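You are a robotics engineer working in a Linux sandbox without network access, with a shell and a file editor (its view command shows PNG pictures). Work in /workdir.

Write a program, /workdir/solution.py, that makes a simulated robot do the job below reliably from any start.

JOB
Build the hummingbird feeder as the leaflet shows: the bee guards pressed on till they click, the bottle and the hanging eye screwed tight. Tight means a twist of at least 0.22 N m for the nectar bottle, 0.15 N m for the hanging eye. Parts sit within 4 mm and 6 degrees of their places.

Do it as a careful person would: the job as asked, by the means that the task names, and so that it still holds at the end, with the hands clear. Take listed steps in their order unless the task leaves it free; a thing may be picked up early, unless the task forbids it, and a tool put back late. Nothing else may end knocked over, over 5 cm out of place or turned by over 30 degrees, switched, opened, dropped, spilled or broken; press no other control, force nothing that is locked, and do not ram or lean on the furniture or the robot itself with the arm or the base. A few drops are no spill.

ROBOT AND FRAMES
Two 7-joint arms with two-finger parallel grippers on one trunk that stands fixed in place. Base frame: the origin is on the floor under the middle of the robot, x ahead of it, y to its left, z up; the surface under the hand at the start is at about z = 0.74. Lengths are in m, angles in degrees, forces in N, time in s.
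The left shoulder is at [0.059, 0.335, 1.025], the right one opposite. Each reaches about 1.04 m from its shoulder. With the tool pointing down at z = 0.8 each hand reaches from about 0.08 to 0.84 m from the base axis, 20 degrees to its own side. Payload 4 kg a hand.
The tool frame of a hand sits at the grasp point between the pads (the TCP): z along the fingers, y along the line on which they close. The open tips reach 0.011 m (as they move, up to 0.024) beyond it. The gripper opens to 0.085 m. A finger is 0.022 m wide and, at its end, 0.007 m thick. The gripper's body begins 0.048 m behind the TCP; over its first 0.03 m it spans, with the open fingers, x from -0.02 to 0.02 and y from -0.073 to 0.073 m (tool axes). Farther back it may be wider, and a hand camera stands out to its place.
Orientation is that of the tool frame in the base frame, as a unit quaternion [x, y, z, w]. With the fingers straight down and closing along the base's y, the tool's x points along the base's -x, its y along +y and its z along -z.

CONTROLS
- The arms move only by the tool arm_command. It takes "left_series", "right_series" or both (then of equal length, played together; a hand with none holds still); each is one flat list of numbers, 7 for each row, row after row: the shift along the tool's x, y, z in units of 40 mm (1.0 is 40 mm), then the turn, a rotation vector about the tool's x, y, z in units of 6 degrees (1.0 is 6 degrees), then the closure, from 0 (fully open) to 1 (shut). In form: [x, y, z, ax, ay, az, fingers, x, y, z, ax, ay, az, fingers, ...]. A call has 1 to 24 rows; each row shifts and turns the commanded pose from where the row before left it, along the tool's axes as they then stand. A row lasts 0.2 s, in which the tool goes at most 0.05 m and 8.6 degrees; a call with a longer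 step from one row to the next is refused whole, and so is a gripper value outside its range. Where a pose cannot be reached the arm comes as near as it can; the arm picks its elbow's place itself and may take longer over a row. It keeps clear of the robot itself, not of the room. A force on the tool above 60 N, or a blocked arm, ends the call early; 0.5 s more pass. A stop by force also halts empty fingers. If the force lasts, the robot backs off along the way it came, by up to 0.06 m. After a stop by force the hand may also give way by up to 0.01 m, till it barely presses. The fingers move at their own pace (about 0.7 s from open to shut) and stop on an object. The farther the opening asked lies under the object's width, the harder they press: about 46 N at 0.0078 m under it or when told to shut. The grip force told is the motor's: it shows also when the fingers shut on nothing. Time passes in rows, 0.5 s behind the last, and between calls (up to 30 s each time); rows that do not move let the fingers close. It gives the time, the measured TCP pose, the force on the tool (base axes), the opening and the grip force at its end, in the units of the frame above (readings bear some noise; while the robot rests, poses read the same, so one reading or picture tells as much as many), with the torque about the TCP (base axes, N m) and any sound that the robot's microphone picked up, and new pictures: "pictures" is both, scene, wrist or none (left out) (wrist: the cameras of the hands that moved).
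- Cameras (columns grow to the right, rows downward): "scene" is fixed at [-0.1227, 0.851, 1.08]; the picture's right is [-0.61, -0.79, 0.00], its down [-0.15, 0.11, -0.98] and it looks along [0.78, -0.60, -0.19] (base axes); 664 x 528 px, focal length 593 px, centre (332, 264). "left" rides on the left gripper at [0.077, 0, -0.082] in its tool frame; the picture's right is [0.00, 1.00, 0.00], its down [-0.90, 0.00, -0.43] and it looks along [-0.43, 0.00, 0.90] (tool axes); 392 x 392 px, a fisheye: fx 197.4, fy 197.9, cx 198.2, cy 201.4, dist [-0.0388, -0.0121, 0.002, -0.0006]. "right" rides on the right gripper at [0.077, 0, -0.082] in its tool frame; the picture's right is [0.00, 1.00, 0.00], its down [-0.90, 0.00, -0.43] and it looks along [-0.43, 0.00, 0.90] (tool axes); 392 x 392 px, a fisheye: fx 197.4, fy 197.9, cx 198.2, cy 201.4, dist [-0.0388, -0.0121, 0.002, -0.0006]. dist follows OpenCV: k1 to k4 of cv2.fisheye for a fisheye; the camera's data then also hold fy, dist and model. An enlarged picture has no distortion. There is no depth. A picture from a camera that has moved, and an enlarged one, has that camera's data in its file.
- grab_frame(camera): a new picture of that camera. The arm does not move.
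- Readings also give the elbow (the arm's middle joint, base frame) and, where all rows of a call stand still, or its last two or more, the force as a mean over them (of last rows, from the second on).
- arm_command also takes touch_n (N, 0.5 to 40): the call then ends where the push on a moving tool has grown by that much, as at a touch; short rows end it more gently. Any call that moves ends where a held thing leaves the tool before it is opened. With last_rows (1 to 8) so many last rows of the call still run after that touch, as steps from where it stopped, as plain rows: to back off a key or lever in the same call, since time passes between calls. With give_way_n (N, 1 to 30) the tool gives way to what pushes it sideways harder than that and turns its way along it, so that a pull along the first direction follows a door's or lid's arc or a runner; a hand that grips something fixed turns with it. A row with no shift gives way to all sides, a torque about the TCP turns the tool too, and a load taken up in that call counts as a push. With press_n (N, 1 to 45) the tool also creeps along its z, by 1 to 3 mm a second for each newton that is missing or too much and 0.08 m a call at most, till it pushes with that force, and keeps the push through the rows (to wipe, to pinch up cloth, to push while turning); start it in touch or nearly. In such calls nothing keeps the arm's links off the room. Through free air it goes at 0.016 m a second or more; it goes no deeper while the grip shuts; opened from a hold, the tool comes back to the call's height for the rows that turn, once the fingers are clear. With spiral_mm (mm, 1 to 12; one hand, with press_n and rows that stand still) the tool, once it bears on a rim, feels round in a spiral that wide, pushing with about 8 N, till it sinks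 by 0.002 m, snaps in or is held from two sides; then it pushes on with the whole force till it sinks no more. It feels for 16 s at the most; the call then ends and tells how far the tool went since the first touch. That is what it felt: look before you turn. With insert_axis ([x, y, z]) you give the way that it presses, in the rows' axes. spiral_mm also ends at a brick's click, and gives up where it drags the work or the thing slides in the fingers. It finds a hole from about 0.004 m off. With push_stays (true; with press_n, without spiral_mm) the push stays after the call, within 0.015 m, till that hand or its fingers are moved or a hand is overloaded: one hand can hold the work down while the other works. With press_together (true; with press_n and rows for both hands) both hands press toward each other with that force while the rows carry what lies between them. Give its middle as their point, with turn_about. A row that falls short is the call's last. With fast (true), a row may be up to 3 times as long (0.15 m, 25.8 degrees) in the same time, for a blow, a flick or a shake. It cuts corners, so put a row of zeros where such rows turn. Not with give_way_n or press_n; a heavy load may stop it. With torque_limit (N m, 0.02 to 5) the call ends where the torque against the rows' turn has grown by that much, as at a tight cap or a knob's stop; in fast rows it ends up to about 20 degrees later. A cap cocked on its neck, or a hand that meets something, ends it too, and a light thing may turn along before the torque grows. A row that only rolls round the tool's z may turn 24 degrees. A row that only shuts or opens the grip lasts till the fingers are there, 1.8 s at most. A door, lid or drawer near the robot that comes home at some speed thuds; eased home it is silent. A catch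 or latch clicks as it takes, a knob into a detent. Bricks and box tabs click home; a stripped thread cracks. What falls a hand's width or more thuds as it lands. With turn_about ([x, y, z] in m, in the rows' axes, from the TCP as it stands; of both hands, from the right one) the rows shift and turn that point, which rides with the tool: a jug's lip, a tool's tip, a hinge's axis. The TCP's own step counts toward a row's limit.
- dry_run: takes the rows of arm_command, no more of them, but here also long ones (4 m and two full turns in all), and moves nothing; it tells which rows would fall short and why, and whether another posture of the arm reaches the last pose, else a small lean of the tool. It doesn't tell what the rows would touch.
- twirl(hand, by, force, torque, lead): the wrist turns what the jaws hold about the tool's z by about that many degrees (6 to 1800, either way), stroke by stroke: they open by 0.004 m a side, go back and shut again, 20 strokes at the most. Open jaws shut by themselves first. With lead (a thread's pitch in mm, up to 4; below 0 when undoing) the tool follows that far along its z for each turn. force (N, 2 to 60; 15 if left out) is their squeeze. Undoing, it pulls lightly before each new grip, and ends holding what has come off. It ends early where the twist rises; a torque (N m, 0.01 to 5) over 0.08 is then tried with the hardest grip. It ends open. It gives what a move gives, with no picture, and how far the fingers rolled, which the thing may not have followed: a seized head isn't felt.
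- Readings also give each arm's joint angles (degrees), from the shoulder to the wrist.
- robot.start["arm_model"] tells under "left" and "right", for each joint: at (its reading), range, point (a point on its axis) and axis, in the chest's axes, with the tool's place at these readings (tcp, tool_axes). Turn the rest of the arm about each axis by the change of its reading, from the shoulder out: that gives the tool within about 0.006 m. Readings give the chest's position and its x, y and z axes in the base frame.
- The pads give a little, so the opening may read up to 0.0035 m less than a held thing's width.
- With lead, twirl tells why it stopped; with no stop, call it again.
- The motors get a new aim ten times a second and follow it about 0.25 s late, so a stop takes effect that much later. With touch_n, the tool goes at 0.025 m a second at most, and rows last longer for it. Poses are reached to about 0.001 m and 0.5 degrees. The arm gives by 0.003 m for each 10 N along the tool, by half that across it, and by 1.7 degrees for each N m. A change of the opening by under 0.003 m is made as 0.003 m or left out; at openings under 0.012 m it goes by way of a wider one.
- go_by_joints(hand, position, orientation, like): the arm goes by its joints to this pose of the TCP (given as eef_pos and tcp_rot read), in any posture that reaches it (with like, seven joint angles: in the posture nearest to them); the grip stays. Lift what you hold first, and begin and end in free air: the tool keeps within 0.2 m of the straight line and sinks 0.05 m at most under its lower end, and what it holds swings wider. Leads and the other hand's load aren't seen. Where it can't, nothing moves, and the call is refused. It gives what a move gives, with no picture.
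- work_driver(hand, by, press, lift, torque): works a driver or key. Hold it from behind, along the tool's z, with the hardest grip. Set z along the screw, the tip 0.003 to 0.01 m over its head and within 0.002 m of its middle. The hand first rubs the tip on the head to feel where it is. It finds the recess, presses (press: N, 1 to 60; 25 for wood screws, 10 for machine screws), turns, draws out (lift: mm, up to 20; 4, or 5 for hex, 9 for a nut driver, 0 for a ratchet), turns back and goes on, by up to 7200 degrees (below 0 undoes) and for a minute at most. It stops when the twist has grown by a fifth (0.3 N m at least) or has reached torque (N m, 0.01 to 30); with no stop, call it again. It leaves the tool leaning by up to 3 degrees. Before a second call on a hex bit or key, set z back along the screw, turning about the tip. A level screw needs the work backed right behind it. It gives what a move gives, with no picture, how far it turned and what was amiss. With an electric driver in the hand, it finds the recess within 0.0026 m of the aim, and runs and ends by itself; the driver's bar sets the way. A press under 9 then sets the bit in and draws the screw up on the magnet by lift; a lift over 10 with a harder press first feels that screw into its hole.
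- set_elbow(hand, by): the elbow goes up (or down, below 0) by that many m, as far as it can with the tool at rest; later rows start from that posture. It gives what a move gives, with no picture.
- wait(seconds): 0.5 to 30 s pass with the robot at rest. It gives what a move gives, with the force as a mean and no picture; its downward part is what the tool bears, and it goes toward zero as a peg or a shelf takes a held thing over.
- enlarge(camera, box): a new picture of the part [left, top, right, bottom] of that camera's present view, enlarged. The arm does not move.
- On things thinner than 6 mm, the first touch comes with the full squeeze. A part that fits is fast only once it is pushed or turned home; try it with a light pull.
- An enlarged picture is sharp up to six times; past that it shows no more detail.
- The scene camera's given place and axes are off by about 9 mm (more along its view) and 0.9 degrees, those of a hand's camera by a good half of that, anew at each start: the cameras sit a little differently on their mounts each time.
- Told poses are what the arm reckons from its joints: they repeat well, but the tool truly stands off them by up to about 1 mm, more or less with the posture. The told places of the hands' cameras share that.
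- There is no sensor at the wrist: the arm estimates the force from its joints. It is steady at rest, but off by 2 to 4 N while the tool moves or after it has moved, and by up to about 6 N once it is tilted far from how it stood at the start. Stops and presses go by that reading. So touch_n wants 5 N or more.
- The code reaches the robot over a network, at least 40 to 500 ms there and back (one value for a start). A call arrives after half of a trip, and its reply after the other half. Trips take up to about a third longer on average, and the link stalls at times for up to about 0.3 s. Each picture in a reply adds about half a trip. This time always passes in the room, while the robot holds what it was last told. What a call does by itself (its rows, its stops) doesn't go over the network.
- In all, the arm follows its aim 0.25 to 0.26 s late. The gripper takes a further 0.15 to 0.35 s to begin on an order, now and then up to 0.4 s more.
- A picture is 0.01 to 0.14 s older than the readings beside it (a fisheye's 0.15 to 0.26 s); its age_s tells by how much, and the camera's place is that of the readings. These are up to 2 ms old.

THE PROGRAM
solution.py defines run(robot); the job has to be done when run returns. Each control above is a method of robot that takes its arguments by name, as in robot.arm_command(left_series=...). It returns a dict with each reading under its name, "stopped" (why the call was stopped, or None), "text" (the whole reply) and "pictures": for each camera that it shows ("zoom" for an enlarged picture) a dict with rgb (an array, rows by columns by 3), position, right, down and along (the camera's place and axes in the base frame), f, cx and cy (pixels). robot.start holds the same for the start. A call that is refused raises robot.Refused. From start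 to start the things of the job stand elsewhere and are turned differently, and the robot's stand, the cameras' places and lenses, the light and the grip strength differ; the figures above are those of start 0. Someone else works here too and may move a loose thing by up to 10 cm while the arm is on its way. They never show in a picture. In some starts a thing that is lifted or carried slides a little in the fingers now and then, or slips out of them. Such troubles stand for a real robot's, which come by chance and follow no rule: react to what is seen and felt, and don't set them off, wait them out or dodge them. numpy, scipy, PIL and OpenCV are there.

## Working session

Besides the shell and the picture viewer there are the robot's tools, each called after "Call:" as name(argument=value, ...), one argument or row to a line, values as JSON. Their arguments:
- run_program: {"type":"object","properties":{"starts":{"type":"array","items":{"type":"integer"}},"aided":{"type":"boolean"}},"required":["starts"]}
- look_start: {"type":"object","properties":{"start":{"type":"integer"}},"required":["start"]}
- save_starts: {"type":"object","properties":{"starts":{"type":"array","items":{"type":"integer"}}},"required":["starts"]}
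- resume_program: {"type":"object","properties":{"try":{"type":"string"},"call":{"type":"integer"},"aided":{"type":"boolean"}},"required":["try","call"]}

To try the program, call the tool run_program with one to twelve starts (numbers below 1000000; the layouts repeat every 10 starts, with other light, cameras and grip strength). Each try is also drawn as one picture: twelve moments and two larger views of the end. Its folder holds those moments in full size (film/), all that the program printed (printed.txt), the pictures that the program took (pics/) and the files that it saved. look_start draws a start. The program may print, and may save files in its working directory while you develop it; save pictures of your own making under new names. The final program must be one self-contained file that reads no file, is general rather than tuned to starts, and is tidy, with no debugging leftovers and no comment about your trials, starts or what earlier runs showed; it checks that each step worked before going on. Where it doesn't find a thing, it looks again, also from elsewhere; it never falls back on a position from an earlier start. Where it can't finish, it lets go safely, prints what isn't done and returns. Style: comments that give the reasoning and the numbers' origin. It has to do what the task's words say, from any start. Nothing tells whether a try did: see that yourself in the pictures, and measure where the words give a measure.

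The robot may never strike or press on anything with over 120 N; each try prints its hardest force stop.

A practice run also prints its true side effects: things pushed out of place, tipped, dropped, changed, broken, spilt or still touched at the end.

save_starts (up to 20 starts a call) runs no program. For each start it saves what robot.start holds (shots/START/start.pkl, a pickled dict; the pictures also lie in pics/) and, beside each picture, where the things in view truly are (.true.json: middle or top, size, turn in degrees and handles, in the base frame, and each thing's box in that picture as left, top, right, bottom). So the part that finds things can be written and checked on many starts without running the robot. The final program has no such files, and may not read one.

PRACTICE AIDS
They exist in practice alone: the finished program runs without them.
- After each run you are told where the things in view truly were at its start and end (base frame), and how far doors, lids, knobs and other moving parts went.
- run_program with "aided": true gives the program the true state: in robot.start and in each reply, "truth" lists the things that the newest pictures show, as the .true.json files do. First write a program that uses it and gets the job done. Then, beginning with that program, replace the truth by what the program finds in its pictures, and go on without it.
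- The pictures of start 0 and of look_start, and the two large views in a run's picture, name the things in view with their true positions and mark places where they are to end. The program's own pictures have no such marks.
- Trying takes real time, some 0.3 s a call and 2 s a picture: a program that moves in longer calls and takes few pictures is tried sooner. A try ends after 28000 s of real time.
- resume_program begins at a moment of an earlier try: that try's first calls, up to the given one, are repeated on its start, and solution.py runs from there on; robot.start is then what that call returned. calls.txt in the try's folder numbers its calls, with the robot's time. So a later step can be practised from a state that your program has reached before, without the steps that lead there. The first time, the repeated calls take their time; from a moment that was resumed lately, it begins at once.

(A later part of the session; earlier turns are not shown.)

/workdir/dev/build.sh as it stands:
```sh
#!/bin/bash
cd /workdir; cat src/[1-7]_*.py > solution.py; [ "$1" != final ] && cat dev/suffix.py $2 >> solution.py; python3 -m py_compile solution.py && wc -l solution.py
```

```bash
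cd /workdir; sed -n 331,700p src/7_job.py; cat dev/suffix.py
```

```text
        for _ in range(8):
            parts = [part for part in self.room.loose() if part.kind is not RING_KIND and self.plan.in_berth(part)]
            if not parts:
                return
            self.relocate(parts)

    def draw_near(self, limit):
        """Slides the feeder to within that distance of the left shoulder, where the upright hand reaches over it."""
        arm = self.left
        if apart(self.base.pose.p, arm.shoulder) < limit:
            return
        self.make_room()
        self.travel(arm, self.plan.vantage(arm, self.base.middle, 0.22))
        self.track(arm)
        self.hold_feeder(arm, BOTTLE_KIND if self.room.mounted(BOTTLE_KIND) else BASE_KIND)
        shift = self.plan.berth(limit - 0.008) - self.base.pose.p
        arm.glide(arm.goal + shift, step=0.008)
        self.room.move_base(self.base.pose + shift)
        self.let_go(arm)
        self.track(arm)

    def hold_feeder(self, arm, kind):
        grasp = self.plan.anchor(arm, kind)
        if grasp is None:
            raise Trouble(f'the {arm.name} hand cannot get hold of the feeder')
        self.close(grasp, withdrawn(grasp.tool, kind))

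    def line_up(self, grasp):
        """Holds the part just short of its seat, measures both from that one place and gives the seat's pose."""
        arm, kind = grasp.arm, grasp.part.kind
        fitting = kind.fitting
        for _ in range(3):
            goal = self.base.pose @ grasp.seat
            tool = goal @ arm.hold.inverse() + UP * (fitting.clear - fitting.seat) * MM
            start = tool + -level(tool.yaw) * fitting.short * MM
            self.travel(arm, start)
            self.track(arm)
            if (self.base.pose @ grasp.seat).near(goal, 0.008, 8):
                break
            self.plan.onto_feeder(grasp, self.plan.crowding(grasp.part))
        else:
            raise Trouble('the feeder does not stay in its place')
        if not arm.goal.near(start, 0.01, 10):
            self.go(arm, start)
        held, guess = arm.pose @ arm.hold, Pose(self.base.pose(grasp.seat.p * FLAT), self.base.pose.R)
        shape = kind.face(held)
        view = arm.look(held(shape.middle), shape.radius + 0.008)
        # The wide ring may droop in the fingers; the other parts keep the height and lean at which they were taken.
        spread = [0.005, 0.005, 0.003, 3, 3, 3] if kind is RING_KIND else None
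        found = fit(view, shape, held, 0.003 if kind is EYE_KIND else 0.006, spread=spread)
        if found.support < 0.35 or not arm.holds(grasp.grip):
            raise Trouble('it has slid in the fingers')
        arm.hold = arm.pose.inverse() @ found.pose
        view = arm.look(guess(fitting.spigot.middle), 0.06 if kind is RING_KIND else 0.025)
        view.hide(kind.shape, found.pose)
        spigot = fit(view, fitting.spigot, guess, 0.005 if fitting.spigot in (NECK, STUD) else 0.0035)
        pose = spigot.pose if spigot.support > 0.35 else guess
        return pose @ Pose(grasp.seat.p * UP, grasp.seat.R)

    def insert(self, arm, goal, fitting):
        """Lowers the part onto that seat, and tells whether it went on."""
        def at(height):
            return goal.p * FLAT + UP * (TABLE + height * MM)

        arm.glide(*(Pose(at(height), goal.R) @ arm.hold.inverse() for height in (fitting.clear, fitting.top + 5)),
                  step=0.02)
        # A joint that reverses sticks for a moment and throws the hand off by up to 1 mm, so it is set right on the way.
        for height in (fitting.top + 3, fitting.top + 1.5):
            arm.glide(arm.goal + (at(height) - arm.pose(arm.hold.p)))
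        end = arm.goal + -UP * (arm.pose(arm.hold.p) - at(fitting.entered - 10))[2]
        return arm.feel(end, 0.01, fitting.pace * MM)

    def put_on(self, kind):
        """Fetches a part and sets it on its seat. The left hand still holds it."""
        grasp = self.fetch(kind)
        arm, part = grasp.arm, grasp.part
        for nudge in self.NUDGES:
            goal = self.line_up(grasp) + aim(arm.goal.yaw) @ [*nudge, 0] * MM
            self.link.sounds = ''
            if self.insert(arm, goal, kind.fitting):
                part.seat, part.pose = grasp.seat, self.base.pose @ grasp.seat
                return part
            arm.glide(arm.goal + UP * 0.01)
        raise Trouble('it does not go on')

    def check(self, part):
        """Looks whether the part sits in its place. If not, it counts as loose again, unless it is screwed on."""
        arm, shape = self.left, part.kind.face(part.pose)
        self.track(arm)
        view = arm.look(part.pose(shape.middle), shape.radius + 0.012)
        found = fit(view, shape, part.pose, 0.005, shape.turns)
        seen = found.support > 0.3
        part.done = seen and found.pose.near(part.pose, 0.004, 180 if part.wound else 4)
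        if not part.done:
            if not part.wound:
                part.pose, part.seat, part.sharpness = found.pose if seen else part.pose, None, 0
            raise Trouble('it does not sit right')

    def press(self, arm, limit):
        """Pushes down, giving way sideways, until something clicks or the push reaches the limit in N."""
        for depth in [0.01] + [0.004] * 12:
            force = arm.read('wrist_force')
            if 'snap' in self.link.sounds or force[2] > limit:
                break
            arm.push(force * FLAT * 0.3 * MM * (force[2] > 10) - UP * depth)
        arm.relax()
        return 'snap' in self.link.sounds

    def touch_down(self, point, opening):
        """Brings the left fingertips, that far apart, down on what lies at the point; tells the height they stop at."""
        arm = self.left
        tools = [pads_at(point + UP * 0.003, arm.heading(point), tilt, 0.003, opening) for tilt in (0, 10, 20, 30)]
        tool = next((tool for tool in tools if arm.strain(tool, tool + UP * 0.04) < 0.8), tools[-1])
        arm.asked = opening
        self.travel(arm, tool + UP * 0.025)
        arm.grip(opening)
        arm.feel(tool + -UP * 0.004, 0.007)
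        return arm.pose.p[2] - tool.p[2]

    def fit_ring(self):
        ring = self.room.one(RING_KIND)
        if ring is None or ring.seat is None:
            self.make_room()
            ring = self.put_on(RING_KIND)
            self.let_go(self.left)
        # From now on the ring shows where the feeder is, so its place on the base is measured with care.
        self.travel(self.left, self.plan.vantage(self.left, self.base.middle, 0.22))
        self.track(self.left)
        view = self.left.look(self.base.middle, RING_RADIUS + 0.005)
        rim, posts = fit(view, RING, ring.pose, 0.004), fit(view, POSTS, self.base.pose, 0.004, range(-36, 36, 3))
        if min(rim.support, posts.support) < 0.35:
            raise Trouble('the ring and the posts are not seen clearly')
        self.base.pose, ring.pose, ring.seat = posts.pose, rim.pose, posts.pose.inverse() @ rim.pose
        if abs(nearest(ring.seat.yaw, 0, 72)) > 3.5:
            ring.seat = None
            raise Trouble('its spokes are not in line with the posts')
        ring.done = True

    def fit_gasket(self):
        if not self.room.mounted(GASKET_KIND):
            self.draw_near(0.65)
            self.put_on(GASKET_KIND)
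            self.let_go(self.left)
        # It was let go at the top of the neck and may have caught on the thread; fingers astride the neck push it home.
        gasket = self.room.one(GASKET_KIND)
        self.track(self.left)
        if self.touch_down(gasket.pose(UP * 0.006), 0.033) > 0.003:
            self.press(self.left, 15)
        self.left.glide(self.left.goal + UP * 0.05)
        self.check(gasket)

    def fit_flower(self):
        flower = next((part for part in self.room.mounted(FLOWER_KIND) if not part.done), None)
        if flower is None:
            flower = self.put_on(FLOWER_KIND)
            self.let_go(self.left)
        self.check(flower)

    def fit_guard(self):
        arm = self.left
        guard = next((part for part in self.room.mounted(GUARD_KIND) if not part.done), None)
        if guard is None:
            guard = self.put_on(GUARD_KIND)
            guard.done = self.press(arm, 44)   # more would slide it through the fingers
            self.let_go(arm)
        if not guard.done:
            self.travel(arm, self.plan.vantage(arm, guard.middle, 0.18))
            self.check(guard)
            guard.done, self.link.sounds = False, ''
            self.touch_down(guard.pose(UP * 0.016), 0)
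            guard.done = self.press(arm, 50)   # the arm stops itself at 60 N
            arm.glide(arm.goal + UP * 0.03)
        if not guard.done:
            raise Trouble('it does not click')

    def fit_bottle(self):
        self.finish(self.screw_on(BOTTLE_KIND))

    def fit_moat(self):
        if self.room.mounted(EYE_KIND):
            return self.centre_moat()
        if not self.room.mounted(MOAT_KIND):
            self.put_on(MOAT_KIND)
            self.let_go(self.left)
        self.check(self.room.one(MOAT_KIND))

    def fit_eye(self):
        eye = self.screw_on(EYE_KIND)
        # 4 mm are allowed, and the measure is good to about 1 mm.
        if apart(*self.axes()) > min(2.5 + 0.5 * self.plan.doubt, 4) * MM:
            self.wind(eye, -min(120, self.left.wrist + 160), 6)
            self.room.one(MOAT_KIND).done = False
            raise Trouble('the moat has wandered off its axis')
        self.finish(eye)

    def axes(self):
        """Where the axes of the eye and of the moat under it are, measured in one picture."""
        arm, eye, moat = self.left, self.room.one(EYE_KIND), self.room.one(MOAT_KIND)
        view = arm.look(moat.pose(UP * 0.02), 0.045)
        pose = arm.pose @ arm.hold if arm.load else fit(view, EYE, eye.pose, 0.005, EYE.turns).pose
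        view.hide(EYE, pose)
        found = fit(view, MOAT, Pose(pose.p * FLAT + moat.pose.p * UP), 0.007)
        if found.support < 0.3:
            raise Trouble('the moat is not seen clearly')
        return pose.p, found.pose.p

    def centre_moat(self):
        """Pushes the moat back under the slackened eye, by shutting the fingers round it on the eye's axis."""
        arm, moat, grip = self.left, self.room.one(MOAT_KIND), MOAT_KIND.upright
        self.travel(arm, self.plan.vantage(arm, moat.middle, 0.16))
        self.track(arm)
        axis, middle = self.axes()
        side = nearest(azimuth(middle - axis) + 90, arm.heading(axis), 180)
        tool = pads_at(axis * FLAT + moat.pose(UP * grip.at * MM) * UP, side, 0, grip.depth * MM, grip.width * MM)
        self.close(Grasp(arm, moat, grip, tool, 0), tool + UP * HOVER)
        self.let_go(arm)
        arm.glide(tool + UP * HOVER)   # past the top of the eye
        moat.done = True   # it is measured again once the eye is tight

    def screw_on(self, kind):
        """Screws a part on and makes it tight. Both hands still hold on."""
        if self.room.mounted(kind):
            self.draw_near(0.645)   # the hand has to get higher over it than when it brought it
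            if not self.take(self.room.mounted(kind), self.plan.in_place):
                raise Trouble('it cannot be taken hold of again')
        else:
            self.draw_near(0.666)
            self.put_on(kind)
        part = self.left.load
        self.run_down(part)
        self.hold_feeder(self.right, THREADS[kind].anchor)
        self.tighten(part)
        return part

    def finish(self, part):
        self.let_go(self.left)
        self.let_go(self.right)
        self.check(part)

    def wind(self, part, by, rate=23):
        """Turns the part on by that angle, following its thread."""
        self.left.roll(by, THREADS[part.kind].pitch * by / 360, rate)
        part.wound += by

    def regrip(self, part):
        """Takes a new hold half a turn back, as high as the part now stands, and bears on it with a few N."""
        arm, thread, fitting = self.left, THREADS[part.kind], part.kind.fitting
        foot = TABLE + fitting.seat * MM + thread.pitch * max(0, thread.angle - part.wound) / 360
        held = arm.pose @ arm.hold
        arm.grip(fitting.release * MM)
        arm.roll(-180, arm.goal(arm.grasp.hold.p)[2] - foot)
        arm.grip(0)
        if not arm.holds(arm.grasp.grip):
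            raise Trouble('the fingers missed it')
        arm.hold = arm.pose.inverse() @ Pose(held.p * FLAT + UP * foot, held.R)
        arm.push(-UP * 0.003)

    def run_down(self, part):
        """Screws the part on with one hand until it seats, which shows by the light feeder turning along."""
        arm, thread = self.left, THREADS[part.kind]
        arm.push(-UP * 0.003)
        while part.wound < thread.angle - 61:
            if arm.wrist > 70:
                self.regrip(part)
            self.wind(part, min(thread.angle - 60 - part.wound, 100 - arm.wrist))
        # The rest goes slowly: a jerk would turn the loose ring and flowers on the base.
        self.locate(arm)
        for _ in range(18):
            if arm.wrist > 80:
                self.regrip(part)
            before = self.base.pose.yaw
            self.wind(part, 30, 6)
            if self.locate(arm) and nearest(self.base.pose.yaw - before, 0, 72) < -8:
                if arm.wrist > 50:
                    self.regrip(part)
                    self.locate(arm)
                return
        raise Trouble('its thread does not take')

    def tighten(self, part):
        """Turns on in small steps, against the right hand, until both arms feel the twist."""
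        arm, holder, (coarse, fine) = self.left, self.right, THREADS[part.kind].steps
        lever = apart(holder.grasp.part.pose.p, self.base.pose.p)

        def borne():
            return -holder.read('torque')[2] - np.cross(holder.pose.p - arm.pose.p, holder.read('wrist_force'))[2]

        zero, rest, limit = borne(), arm.read('wrist_force'), part.wound + 150
        turning, holding = [0] * 4, [0] * 4   # single readings scatter by 0.1 N m, so four are averaged
        while np.mean(turning[-4:]) < TWIST * (1 if np.mean(holding[-4:]) > 0.7 * TWIST else 1.5):
            if part.wound > limit:
                raise Trouble('it does not get tight')
            if arm.wrist > 140:
                self.regrip(part)
            self.wind(part, fine if np.mean(turning[-2:]) > 0.6 * TWIST else coarse)
            turning.append(arm.read('torque')[2])
            # Held by one guard, the feeder also pushes the turning hand aside, with the twist over that lever.
            holding.append(max(borne() - zero, lever * apart(arm.read('wrist_force'), rest)))
        # The arms are wound up like springs, and would throw the feeder about if they let go now.
        for _ in range(4):
            self.wind(part, -coarse)
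            if arm.read('torque')[2] < 0.15:
                break


def run(robot):
    job = Job(robot)
    undone = job.build()
    for arm in (job.right, job.left):
        with suppress(Trouble):
            job.park(arm)
    print('Not done: ' + ', '.join(kind.name for kind in undone) if undone else 'The feeder is built.')


# ======================= development logging (not part of the final program)
import sys as _sys, pickle as _pickle, traceback as _tb, time as _time
_LOG = open('log.txt', 'w')
_REC = open('fits.pkl', 'wb')
_S = dict(n=0, truth=[], clock=0, cpu=_time.process_time())
def _say(*a): print(*a, file=_LOG, flush=True)
def _chain(skip=2):
    names = [f.name for f in _tb.extract_stack()[:-skip]]
    names = names[names.index('build') + 1:] if 'build' in names else names[-3:]
    return '>'.join(n for n in names if n not in ('play', 'call', '_call', '<listcomp>', '_fit', 'picture', '_wrapped'))
def _f(x, k=1, d=1): return ','.join(f'{v * k:.{d}f}' for v in np.ravel(x))
_ocall = Link.call
def _call(self, control, **a):
    cpu = _time.process_time() - _S['cpu']
    try:
        r = _ocall(self, control, **a)
    except Trouble as e:
        _say('REFUSED', _chain(), e); raise
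    _S['n'] += 1
    if r.get('truth'): _S['truth'] = r['truth']
    slow = f' cpu={cpu:.1f}' if cpu > 1 else ''
    if 'clock' in r:
        h = a.get('hand') or ('left' if 'left_series' in a else 'right'); o = 'left' if h == 'right' else 'right'
        _S['clock'] = r['clock']
        extra = [l[:110] for l in r['text'].split('\n') if not l.startswith(('clock', 'left_', 'right_', 'chest')) and 'joints allow' not in l and 'stops so far' not in l and 'as much as was asked' not in l]
        R = Rotation.from_quat(r[h + '_tcp_rot']).as_matrix()
        other = f" | oF={_f(r[o + '_wrist_force'])} oT={_f(r[o + '_torque'], 1, 2)} ow={r[o + '_opening'] * 1e3:.1f}" if r[o + '_finger_force'] > 4 else ''
        _say(f"#{_S['n']} [{r['clock']:.0f}] {_chain()} {h[0]} n={len(a.get(h + '_series', [])) // 7} p={_f(r[h + '_eef_pos'], 1e3)} yaw={azimuth(R[:, 0]):.0f} tilt={np.degrees(np.arctan2(R[2, 0], -R[2, 2])):.1f} F={_f(r[h + '_wrist_force'])} T={_f(r[h + '_torque'], 1, 2)} w={r[h + '_opening'] * 1e3:.1f} gf={r[h + '_finger_force']:.0f} q={_f(r[h + '_joint angles'], 1, 0)}{other}{slow}",
             'TOUCH' if r['stopped'] and 'as much as' in r['stopped'] else '', extra or '')
    elif control == 'dry_run':
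        if 'fall short' in r['text']: _say(f"#{_S['n']} {_chain()} DRY {r['text'][:260]!r}")
    elif slow: _say(f"#{_S['n']} {_chain()} {control}{slow}")
    for p in r.get('pictures', {}).values():
        p['n'] = _S['n']; p['truth'] = r.get('truth')
    _S['cpu'] = _time.process_time()
    return r
Link.call = _call
_NAMES = {id(v): k for k, v in list(globals().items()) if isinstance(v, Shape)}
_TRUE = {'BASE': 'feeder base', 'POSTS': 'feeder base', 'NECK': 'feeder base', 'STUD': 'nectar bottle', 'RING': 'perch ring', 'GASKET': 'gasket', 'FLOWER': 'feeder flower', 'GUARD': 'bee guard', 'CAP': 'nectar bottle', 'BOTTLE': 'nectar bottle', 'MOAT': 'ant moat', 'EYE': 'hanging eye'}
def _near(name, point, truth):
    T = [t for t in truth or [] if t['name'] == name]
    return min(T, key=lambda t: apart(t['centre'], point)) if T else None
_ofit = fit
def _fit(view, shape, guess, reach, *a, **k):
    f = _ofit(view, shape, guess, reach, *a, **k)
    ch = _chain()
    name = _NAMES[id(shape)]
    _pickle.dump(dict(n=view.picture.get('n'), chain=ch, shape=name, guess=(guess.p, guess.R), pose=(f.pose.p, f.pose.R), reach=reach, args=a, kw=k, support=f.support, seen=f.seen,
                      tool=(view.tool.p, view.tool.R), opening=view.opening, eye=view.eye, axes=view.axes, hidden=np.packbits(view.hidden > 0) if 'recognise' not in ch else None, truth=view.picture.get('truth') if 'recognise' not in ch else None), _REC)
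    if 'recognise' not in ch:
        _REC.flush()
        c = f.pose(shape.middle); t = _near(_TRUE.get(name), c, view.picture.get('truth'))
        tr = f" TRUE d={_f(c - t['centre'], 1e3)} z={t['centre'][2]} tilt={t['tilt']} dyaw={nearest(f.pose.yaw - t['yaw'] + 18, 0, 72):.0f}" if t else ''
        _say(f"   fit@{view.picture.get('n')} {ch.split('>')[-1]} {name} s={f.support:.2f} n={f.seen} c={_f(c, 1e3)} lean={f.pose.lean:.0f} yaw={f.pose.yaw:.1f} moved={_f(f.pose.p - guess.p, 1e3)}{' fish' if view.lens is not None else ''}{tr}")
    return f
fit = _fit
def _wrap(cls, name, after):
    old = getattr(cls, name)
    def _wrapped(self, *a, **k):
        r = old(self, *a, **k); after(self, r, *a); return r
    setattr(cls, name, _wrapped)
def _parts(room): return ' '.join(f"{p.kind.name.split()[-1][:3]}({_f(p.middle[:2], 1e3, 0)}{'' if p.pose.lean < 20 else '/%.0f' % p.pose.lean}{'' if p.floor < TABLE + 0.005 else '^'})" for p in room.loose())
_wrap(Hands, 'calibrate', lambda s, r, arm: _say('   MOUNT', arm.name, _f(arm.mount * [1e3, 1e3, 1e3, 1, 1, 1], 1, 2)))
_wrap(Hands, 'survey', lambda s, r: _say('   PARTS', len(s.room.parts), _parts(s.room)))
_wrap(Hands, 'recover', lambda s, r: _say('   PARTS', len(s.room.parts), _parts(s.room)))
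_wrap(Planner, 'choose', lambda s, g, *a: g and _say(f"   plan {g.arm.name[0]} {g.part.kind.name} at {_f(g.part.middle, 1e3, 0)} style={g.style[:3]} side={g.tool.yaw:.0f} cost={g.cost:.2f} -> {'seat' if g.seat else 'table'} {_f(g.goal.p, 1e3, 0) if g.goal else ''}"))
_oprint = print
def print(*a, **k):
    _oprint(*a, **k)
    if 'file' not in k: _oprint(f"!!! [{_S['clock']:.0f}]", *a, file=_LOG, flush=True)
def _state(job):
    P = lambda x: None if x is None else (x.p, x.R)
    return dict(parts=[(p.kind.name, P(p.pose), p.sharpness, P(p.seat), p.wound, p.done) for p in job.room.parts], wood=np.packbits(job.room.wood), paper=np.packbits(job.room.paper),
                arms={a.name: (a.mount, a.asked, P(a.goal)) for a in (job.left, job.right)})
def _step(name):
    old = getattr(Job, name)
    def step(self):
        _say(f"=== {name} after call {_S['n']} at {_S['clock']:.0f} s")
        _pickle.dump(_state(self), open(f"state_{_S['n']:04d}_{name}.pkl", 'wb'))
        return old(self)
    step.__name__ = name
    setattr(Job, name, step)
for _n in ('fit_ring', 'fit_gasket', 'fit_flower', 'fit_guard', 'fit_bottle', 'fit_moat', 'fit_eye'): _step(_n)
_orun = run
def run(robot):
    try:
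        _orun(robot)
    except Exception:
        _say(_tb.format_exc()); raise
    finally:
        _REC.flush()
```

```bash
cd /workdir; cat dev/t_yaw.py; cat dev/rf.py; cat dev/b_gas.py; cat dev/mkres.py; cat dev/st.py; ls runs
```

```text
import sys; sys.path.insert(0,'/workdir/dev')
from rf import *
import rf, collections, inspect
src=''.join(open(f).read() for f in sorted(glob.glob('/workdir/src/3_*.py')))
fsrc=src[src.index('def fit('):src.index('def calibrate')]
V={}
def variant(name,old,new):
    g=dict(vars(rf)); assert old in fsrc; exec(fsrc.replace(old,new),g); V[name]=g['fit']
V['cur']=fit
old="tried.append((*slide(view, contours, reach * scale), pose, contours))"
if old in fsrc:
  for nm,w,k in (('sum',1,1),('only',0,1),('only.7',0,.7)):
    variant(nm,old,f"""shift, score = slide(view, contours, reach * scale)
            gap = max(1.5, {k}*np.radians(np.ptp(turns[:2])) / 4 * np.ptp(np.vstack([c.pixels for c in contours]), axis=0).max())
            score = {w}*score + np.concatenate([drop(view, c, c.pixels[:, None] + shift, gap) for c in contours]).mean()
            tried.append((shift, score, pose, contours))""")
rng=np.random.default_rng(0); res=collections.defaultdict(lambda: collections.defaultdict(list))
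for s in map(int,sys.argv[2:]):
    R=[r for r in records(sys.argv[1],s) if r['truth'] and 'recognise' not in r['chain'] and (r['args'] or r['shape']=='POSTS') and r['support']>0.4]
    by=collections.defaultdict(list)
    for r in R:
        last=r['chain'].split('>')[-1]
        if r['shape'] in ('RING','BASE','POSTS','FLOWER') and r['args'] and len(r['args'][0])>1 or r['shape'] in('EYE','BOTTLE') and Pose(*r['pose']).lean>20: by[r['shape'],last].append(r)
    for key,rs in by.items():
        for r in [rs[i] for i in rng.permutation(len(rs))[:4]]:
            t=true_of(r); sh=globals()[r['shape']]
            if not t: continue
            v=view_of(r); g=Pose(*r['guess']); lying=g.lean>20
            if lying and (t['tilt']<20 or r['support']<0.6): continue
            g=g.turned(UP*rng.uniform(-30,30),g(sh.middle))
            for nm,f in V.items():
                t0=time.time(); F=f(v,sh,g,r['reach'],*r['args'],**r['kw'])
                e=abs(nearest(azimuth(F.pose.axis)-azimuth(Pose(*r['pose']).axis),0)) if lying else abs(nearest(F.pose.yaw-t['yaw']+18,0,72))
                res[key][nm].append((e,time.time()-t0))
for key,d in sorted(res.items()):
    print(key,len(d['cur']),' | '.join(f"{nm}: bad {sum(e>4 for e,_ in L)} t={np.mean([t for _,t in L]):.2f}" for nm,L in d.items()))
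"""Replay tools for the fits of real runs."""
import sys,glob,json,pickle,os,time
from PIL import Image
exec(''.join(open(f).read() for f in sorted(glob.glob('/workdir/src/[1234]_*.py'))))
def records(run,start):
    out=[]
    with open(f'/workdir/runs/{run}_start{start}/fits.pkl','rb') as f:
        while True:
            try: r=pickle.load(f)
            except Exception: break
            r['dir']=f'/workdir/runs/{run}_start{start}';r['start']=start;out.append(r)
    return out
@lru_cache
def index(d):
    calls=[int(l.split()[0]) for l in open(d+'/calls.txt') if l.split()[-1] in ('enlarge','grab_frame')]
    files=sorted((x for x in glob.glob(d+'/pics/*.png') if '/000_' not in x),key=lambda x:int(os.path.basename(x).split('_')[0]))
    assert len(calls)==len(files),(len(calls),len(files))
    return dict(zip(calls,files))
def picture(d,n):
    f=index(d)[n]
    j=json.load(open(f[:-4]+'.json'));j['rgb']=np.array(Image.open(f).convert('RGB'))
    for k in ('position','right','down','along'): j[k]=np.array(j[k])
    return j
def view_of(r,hidden=True):
    v=View(picture(r['dir'],r['n']),Pose(*r['tool']),r['opening'],np.zeros(6))
    v.eye,v.axes=r['eye'],r['axes']
    if hidden and r['hidden'] is not None:
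        v.hidden=np.unpackbits(r['hidden'])[:v.size[0]*v.size[1]].reshape(v.size[::-1]).astype(np.uint8)
    return v
def draw(v,items,k=1.5,text=''):
    im=cv2.resize(v.picture['rgb'],None,fx=k,fy=k,interpolation=cv2.INTER_CUBIC)
    hid=cv2.resize(v.hidden,im.shape[1::-1],interpolation=cv2.INTER_NEAREST)
    cs,_=cv2.findContours(hid,cv2.RETR_LIST,cv2.CHAIN_APPROX_NONE);cv2.drawContours(im,cs,-1,(255,0,255),1)
    for shape,pose in items:
        for c in outline(v,shape,pose,4.0):
            off,w=find_edges(v,c,2.0)
            for u,o,ww in zip(c.pixels,off,w):
                col=(0,255,255) if abs(o)<1.5 and ww>0.5 else (0,0,255) if ww<0.5 else (255,128,0)
                cv2.circle(im,tuple(int(x) for x in (u+0.5)*k*16-8),14,col,-1,cv2.LINE_AA,4)
    cv2.putText(im,text,(4,18),0,0.5,(255,255,255),1)
    return im
def sheet(ims,cols,out='/tmp/m1.png',w=None):
    w=w or max(i.shape[1] for i in ims)
    ims=[cv2.resize(i,(w,w),interpolation=cv2.INTER_AREA) for i in ims]
    while len(ims)%cols: ims.append(np.zeros_like(ims[0]))
    Image.fromarray(np.vstack([np.hstack(ims[i:i+cols]) for i in range(0,len(ims),cols)])).save(out)
TRUE={'BASE':'feeder base','POSTS':'feeder base','NECK':'feeder base','STUD':'nectar bottle','RING':'perch ring','GASKET':'gasket','FLOWER':'feeder flower','GUARD':'bee guard','CAP':'nectar bottle','BOTTLE':'nectar bottle','MOAT':'ant moat','EYE':'hanging eye'}
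def true_of(r,point=None,name=None):
    T=[t for t in r['truth'] or [] if t['name']==(name or TRUE.get(r['shape']))]
    p=Pose(*r['pose']).p if point is None else point
    return min(T,key=lambda t:apart(np.array(t['centre']),p)) if T else None
if __name__=='__main__':
    # rf.py run cols w start:n[:SHAPE] ...
    ims=[];cache={}
    for a in sys.argv[4:]:
        s,n,*sh=a.split(':')
        if s not in cache: cache[s]=records(sys.argv[1],s)
        R=[r for r in cache[s] if r['n']==int(n) and (not sh or r['shape']==sh[0])]
        if not R:
            ims.append(picture(f'/workdir/runs/{sys.argv[1]}_start{s}',int(n))['rgb']);continue
        r=max(R,key=lambda r:r['support'])
        ims.append(draw(view_of(r),[(globals()[r['shape']],Pose(*r['pose']))],text=f"{a} {r['shape']} {r['support']:.2f}"))
    sheet(ims,int(sys.argv[2]),w=int(sys.argv[3]))
def body(job):
    from dataclasses import replace
    K=GASKET_KIND; arm=job.left
    def tru(): 
        t=[t for t in _S['truth'] if t['name']=='gasket']; b=[t for t in _S['truth'] if t['name']=='feeder base']
        return (np.round((np.array(t[0]['centre'])-np.array(b[0]['centre'])*FLAT)*1e3).tolist(), t[0]['tilt']) if t and b else None
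    K.fitting=Fitting(NECK, 50, 54, 30, 64, 30, 48)
    for k,(tight,tilt,off) in enumerate([(36,0,0),(34,0,0),(36,28,0),(34,28,0),(36,0,1.5),(34,28,1.5),(32,0,0),(36,28,1.5)]):
        K.upright=Grip(6,4.8,39.8,50,tight,tilts=(tilt,),give=10)
        Arm.holds=lambda s,g: True
        job.NUDGES=[(off*0.7,off*0.7)]
        try:
            g=job.put_on(K)
        except Trouble as e:
            print('trial',k,'trouble',e); job.recover(); continue
        w,gf=arm.opening,float(arm.read('finger_force'))
        job.let_go(arm); job.track(arm); a=tru()
        if job.touch_down(g.pose(UP*0.006),0.033)>0.003: job.press(arm,15)
        arm.glide(arm.goal+UP*0.05); job.track(arm)
        print('trial',k,tight,tilt,off,'w',w,'gf',gf,'released',a,'pushed',tru())
        # lift it off again
        tool=pads_at(job.base.pose(UP*0.036),arm.heading(g.middle),0,0.0048,0.04)
        arm.asked=0.05; job.go(arm,tool+UP*0.03); arm.grip(0.05); arm.feel(tool,0.003); arm.grip(0.0375)
        arm.glide(arm.goal+UP*0.03,step=0.006)
        spot=np.array([0.56,0.36,0]); g.seat=None
        end=Pose(spot+UP*(tool.p[2]-0.029),tool.R)
        arm.glide(end+UP*0.06,end); arm.grip(0.05); arm.glide(arm.goal+UP*0.06)
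        g.pose=Pose(spot+UP*TABLE); arm.picture(); print('   off',tru())
"""mkres.py run start n body.py : solution.py that restores the saved state and runs body(job)."""
import sys,glob,base64,zlib,subprocess
run,start,n,body=sys.argv[1:5]
f=glob.glob(f'/workdir/runs/{run}_start{start}/state_{int(n):04d}_*.pkl')[0]
blob=base64.b64encode(zlib.compress(open(f,'rb').read())).decode()
open('/tmp/extra.py','w').write(f'''
import base64 as _b64, zlib as _zl
def _resume(robot):
    S = _pickle.loads(_zl.decompress(_b64.b64decode({blob!r})))
    class Proxy:
        def __getattr__(s, k): return getattr(robot, k)
    px = Proxy(); px.start = dict(robot.wait(seconds=0.5))
    px.start['pictures'] = {{n: robot.grab_frame(camera=n)['pictures'][n] for n in ('left', 'right')}}
    j = Job(px); R = j.room; K = {{k.name: k for k in KINDS}}; P = lambda x: None if x is None else Pose(*x)
    R.parts = [Part(K[n], P(p), sh, P(se), w, d) for n, p, sh, se, w, d in S['parts']]
    sh = R.wood.shape
    R.wood, R.paper = (np.unpackbits(S[k])[:sh[0] * sh[1]].reshape(sh) > 0 for k in ('wood', 'paper'))
    class V:
        smooth = np.zeros((4, 4, 3))
        def project(s, p): return np.zeros(p.shape[:-1] + (2,))
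        def sees(s, p): return np.zeros(p.shape[:-1], bool)
        def tint(s, c): return np.zeros((4, 4))
    R.chart(V())
    for a in (j.left, j.right): a.mount, a.asked, a.goal = S['arms'][a.name][0], S['arms'][a.name][1], P(S['arms'][a.name][2])
    _S['n'] = 3
    return j
{open(body).read()}
def run(robot):
    try:
        body(_resume(robot))
    except Exception:
        _say(_tb.format_exc()); raise
    finally:
        _REC.flush()
''')
subprocess.run(['/workdir/dev/build.sh','x','/tmp/extra.py'])
"""Loads a saved state of a real run into a Job on the mock robot."""
import sys;sys.path.insert(0,'/workdir/dev')
from mock import *
import pickle,glob
def load_state(run,start,n):
    f=glob.glob(f'/workdir/runs/{run}_start{start}/state_{n:04d}_*.pkl')[0];S=pickle.load(open(f,'rb'))
    j=Job(Mock(start%10));R=j.room;K={k.name:k for k in KINDS};P=lambda x:None if x is None else Pose(*x)
    R.parts=[Part(K[n],P(p),sh,P(se),w,d) for n,p,sh,se,w,d in S['parts']]
    sh=R.wood.shape;R.wood=np.unpackbits(S['wood'])[:sh[0]*sh[1]].reshape(sh)>0;R.paper=np.unpackbits(S['paper'])[:sh[0]*sh[1]].reshape(sh)>0
    class V:
        smooth=np.zeros((4,4,3))
        def project(s,p): return np.zeros(p.shape[:-1]+(2,))
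        def sees(s,p): return np.zeros(p.shape[:-1],bool)
        def tint(s,c): return np.zeros((4,4))
    R.chart(V())
    for a in (j.left,j.right): a.goal=P(S['arms'][a.name][2])
    return j
def top_view(j,out='/tmp/m1.png',tools=()):
    R=j.room;h=R.relief(0,R.parts);im=np.dstack([R.top*90,np.clip((h-TABLE)*2500,0,255),(h>TABLE+0.001)*120]).astype(np.uint8)
    for t in tools: im[R.cells(t)]=255
    from PIL import Image
    Image.fromarray(cv2.resize(im[::-1,::-1],None,fx=2,fy=2,interpolation=cv2.INTER_NEAREST)).save(out)
002_start6
003_start0
004_start2
004_start3
004_start7
004_start8
005_start0
005_start1
005_start7
005_start9
006_start0
006_start10
006_start20
007_start0
007_start10
007_start20
007_start30
008_start0
008_start10
008_start20
008_start30
009_start0
009_start10
009_start20
009_start30
010_start0
010_start10
010_start20
010_start30
011_start40
011_start41
011_start42
011_start43
011_start44
011_start45
011_start46
011_start47
011_start48
011_start49
012_start50
012_start51
012_start52
012_start53
012_start54
012_start55
012_start56
012_start57
013_start58
013_start59
013_start60
013_start61
013_start62
013_start63
013_start64
013_start65
013_start66
013_start67
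013_start68
013_start69
014_start63
```

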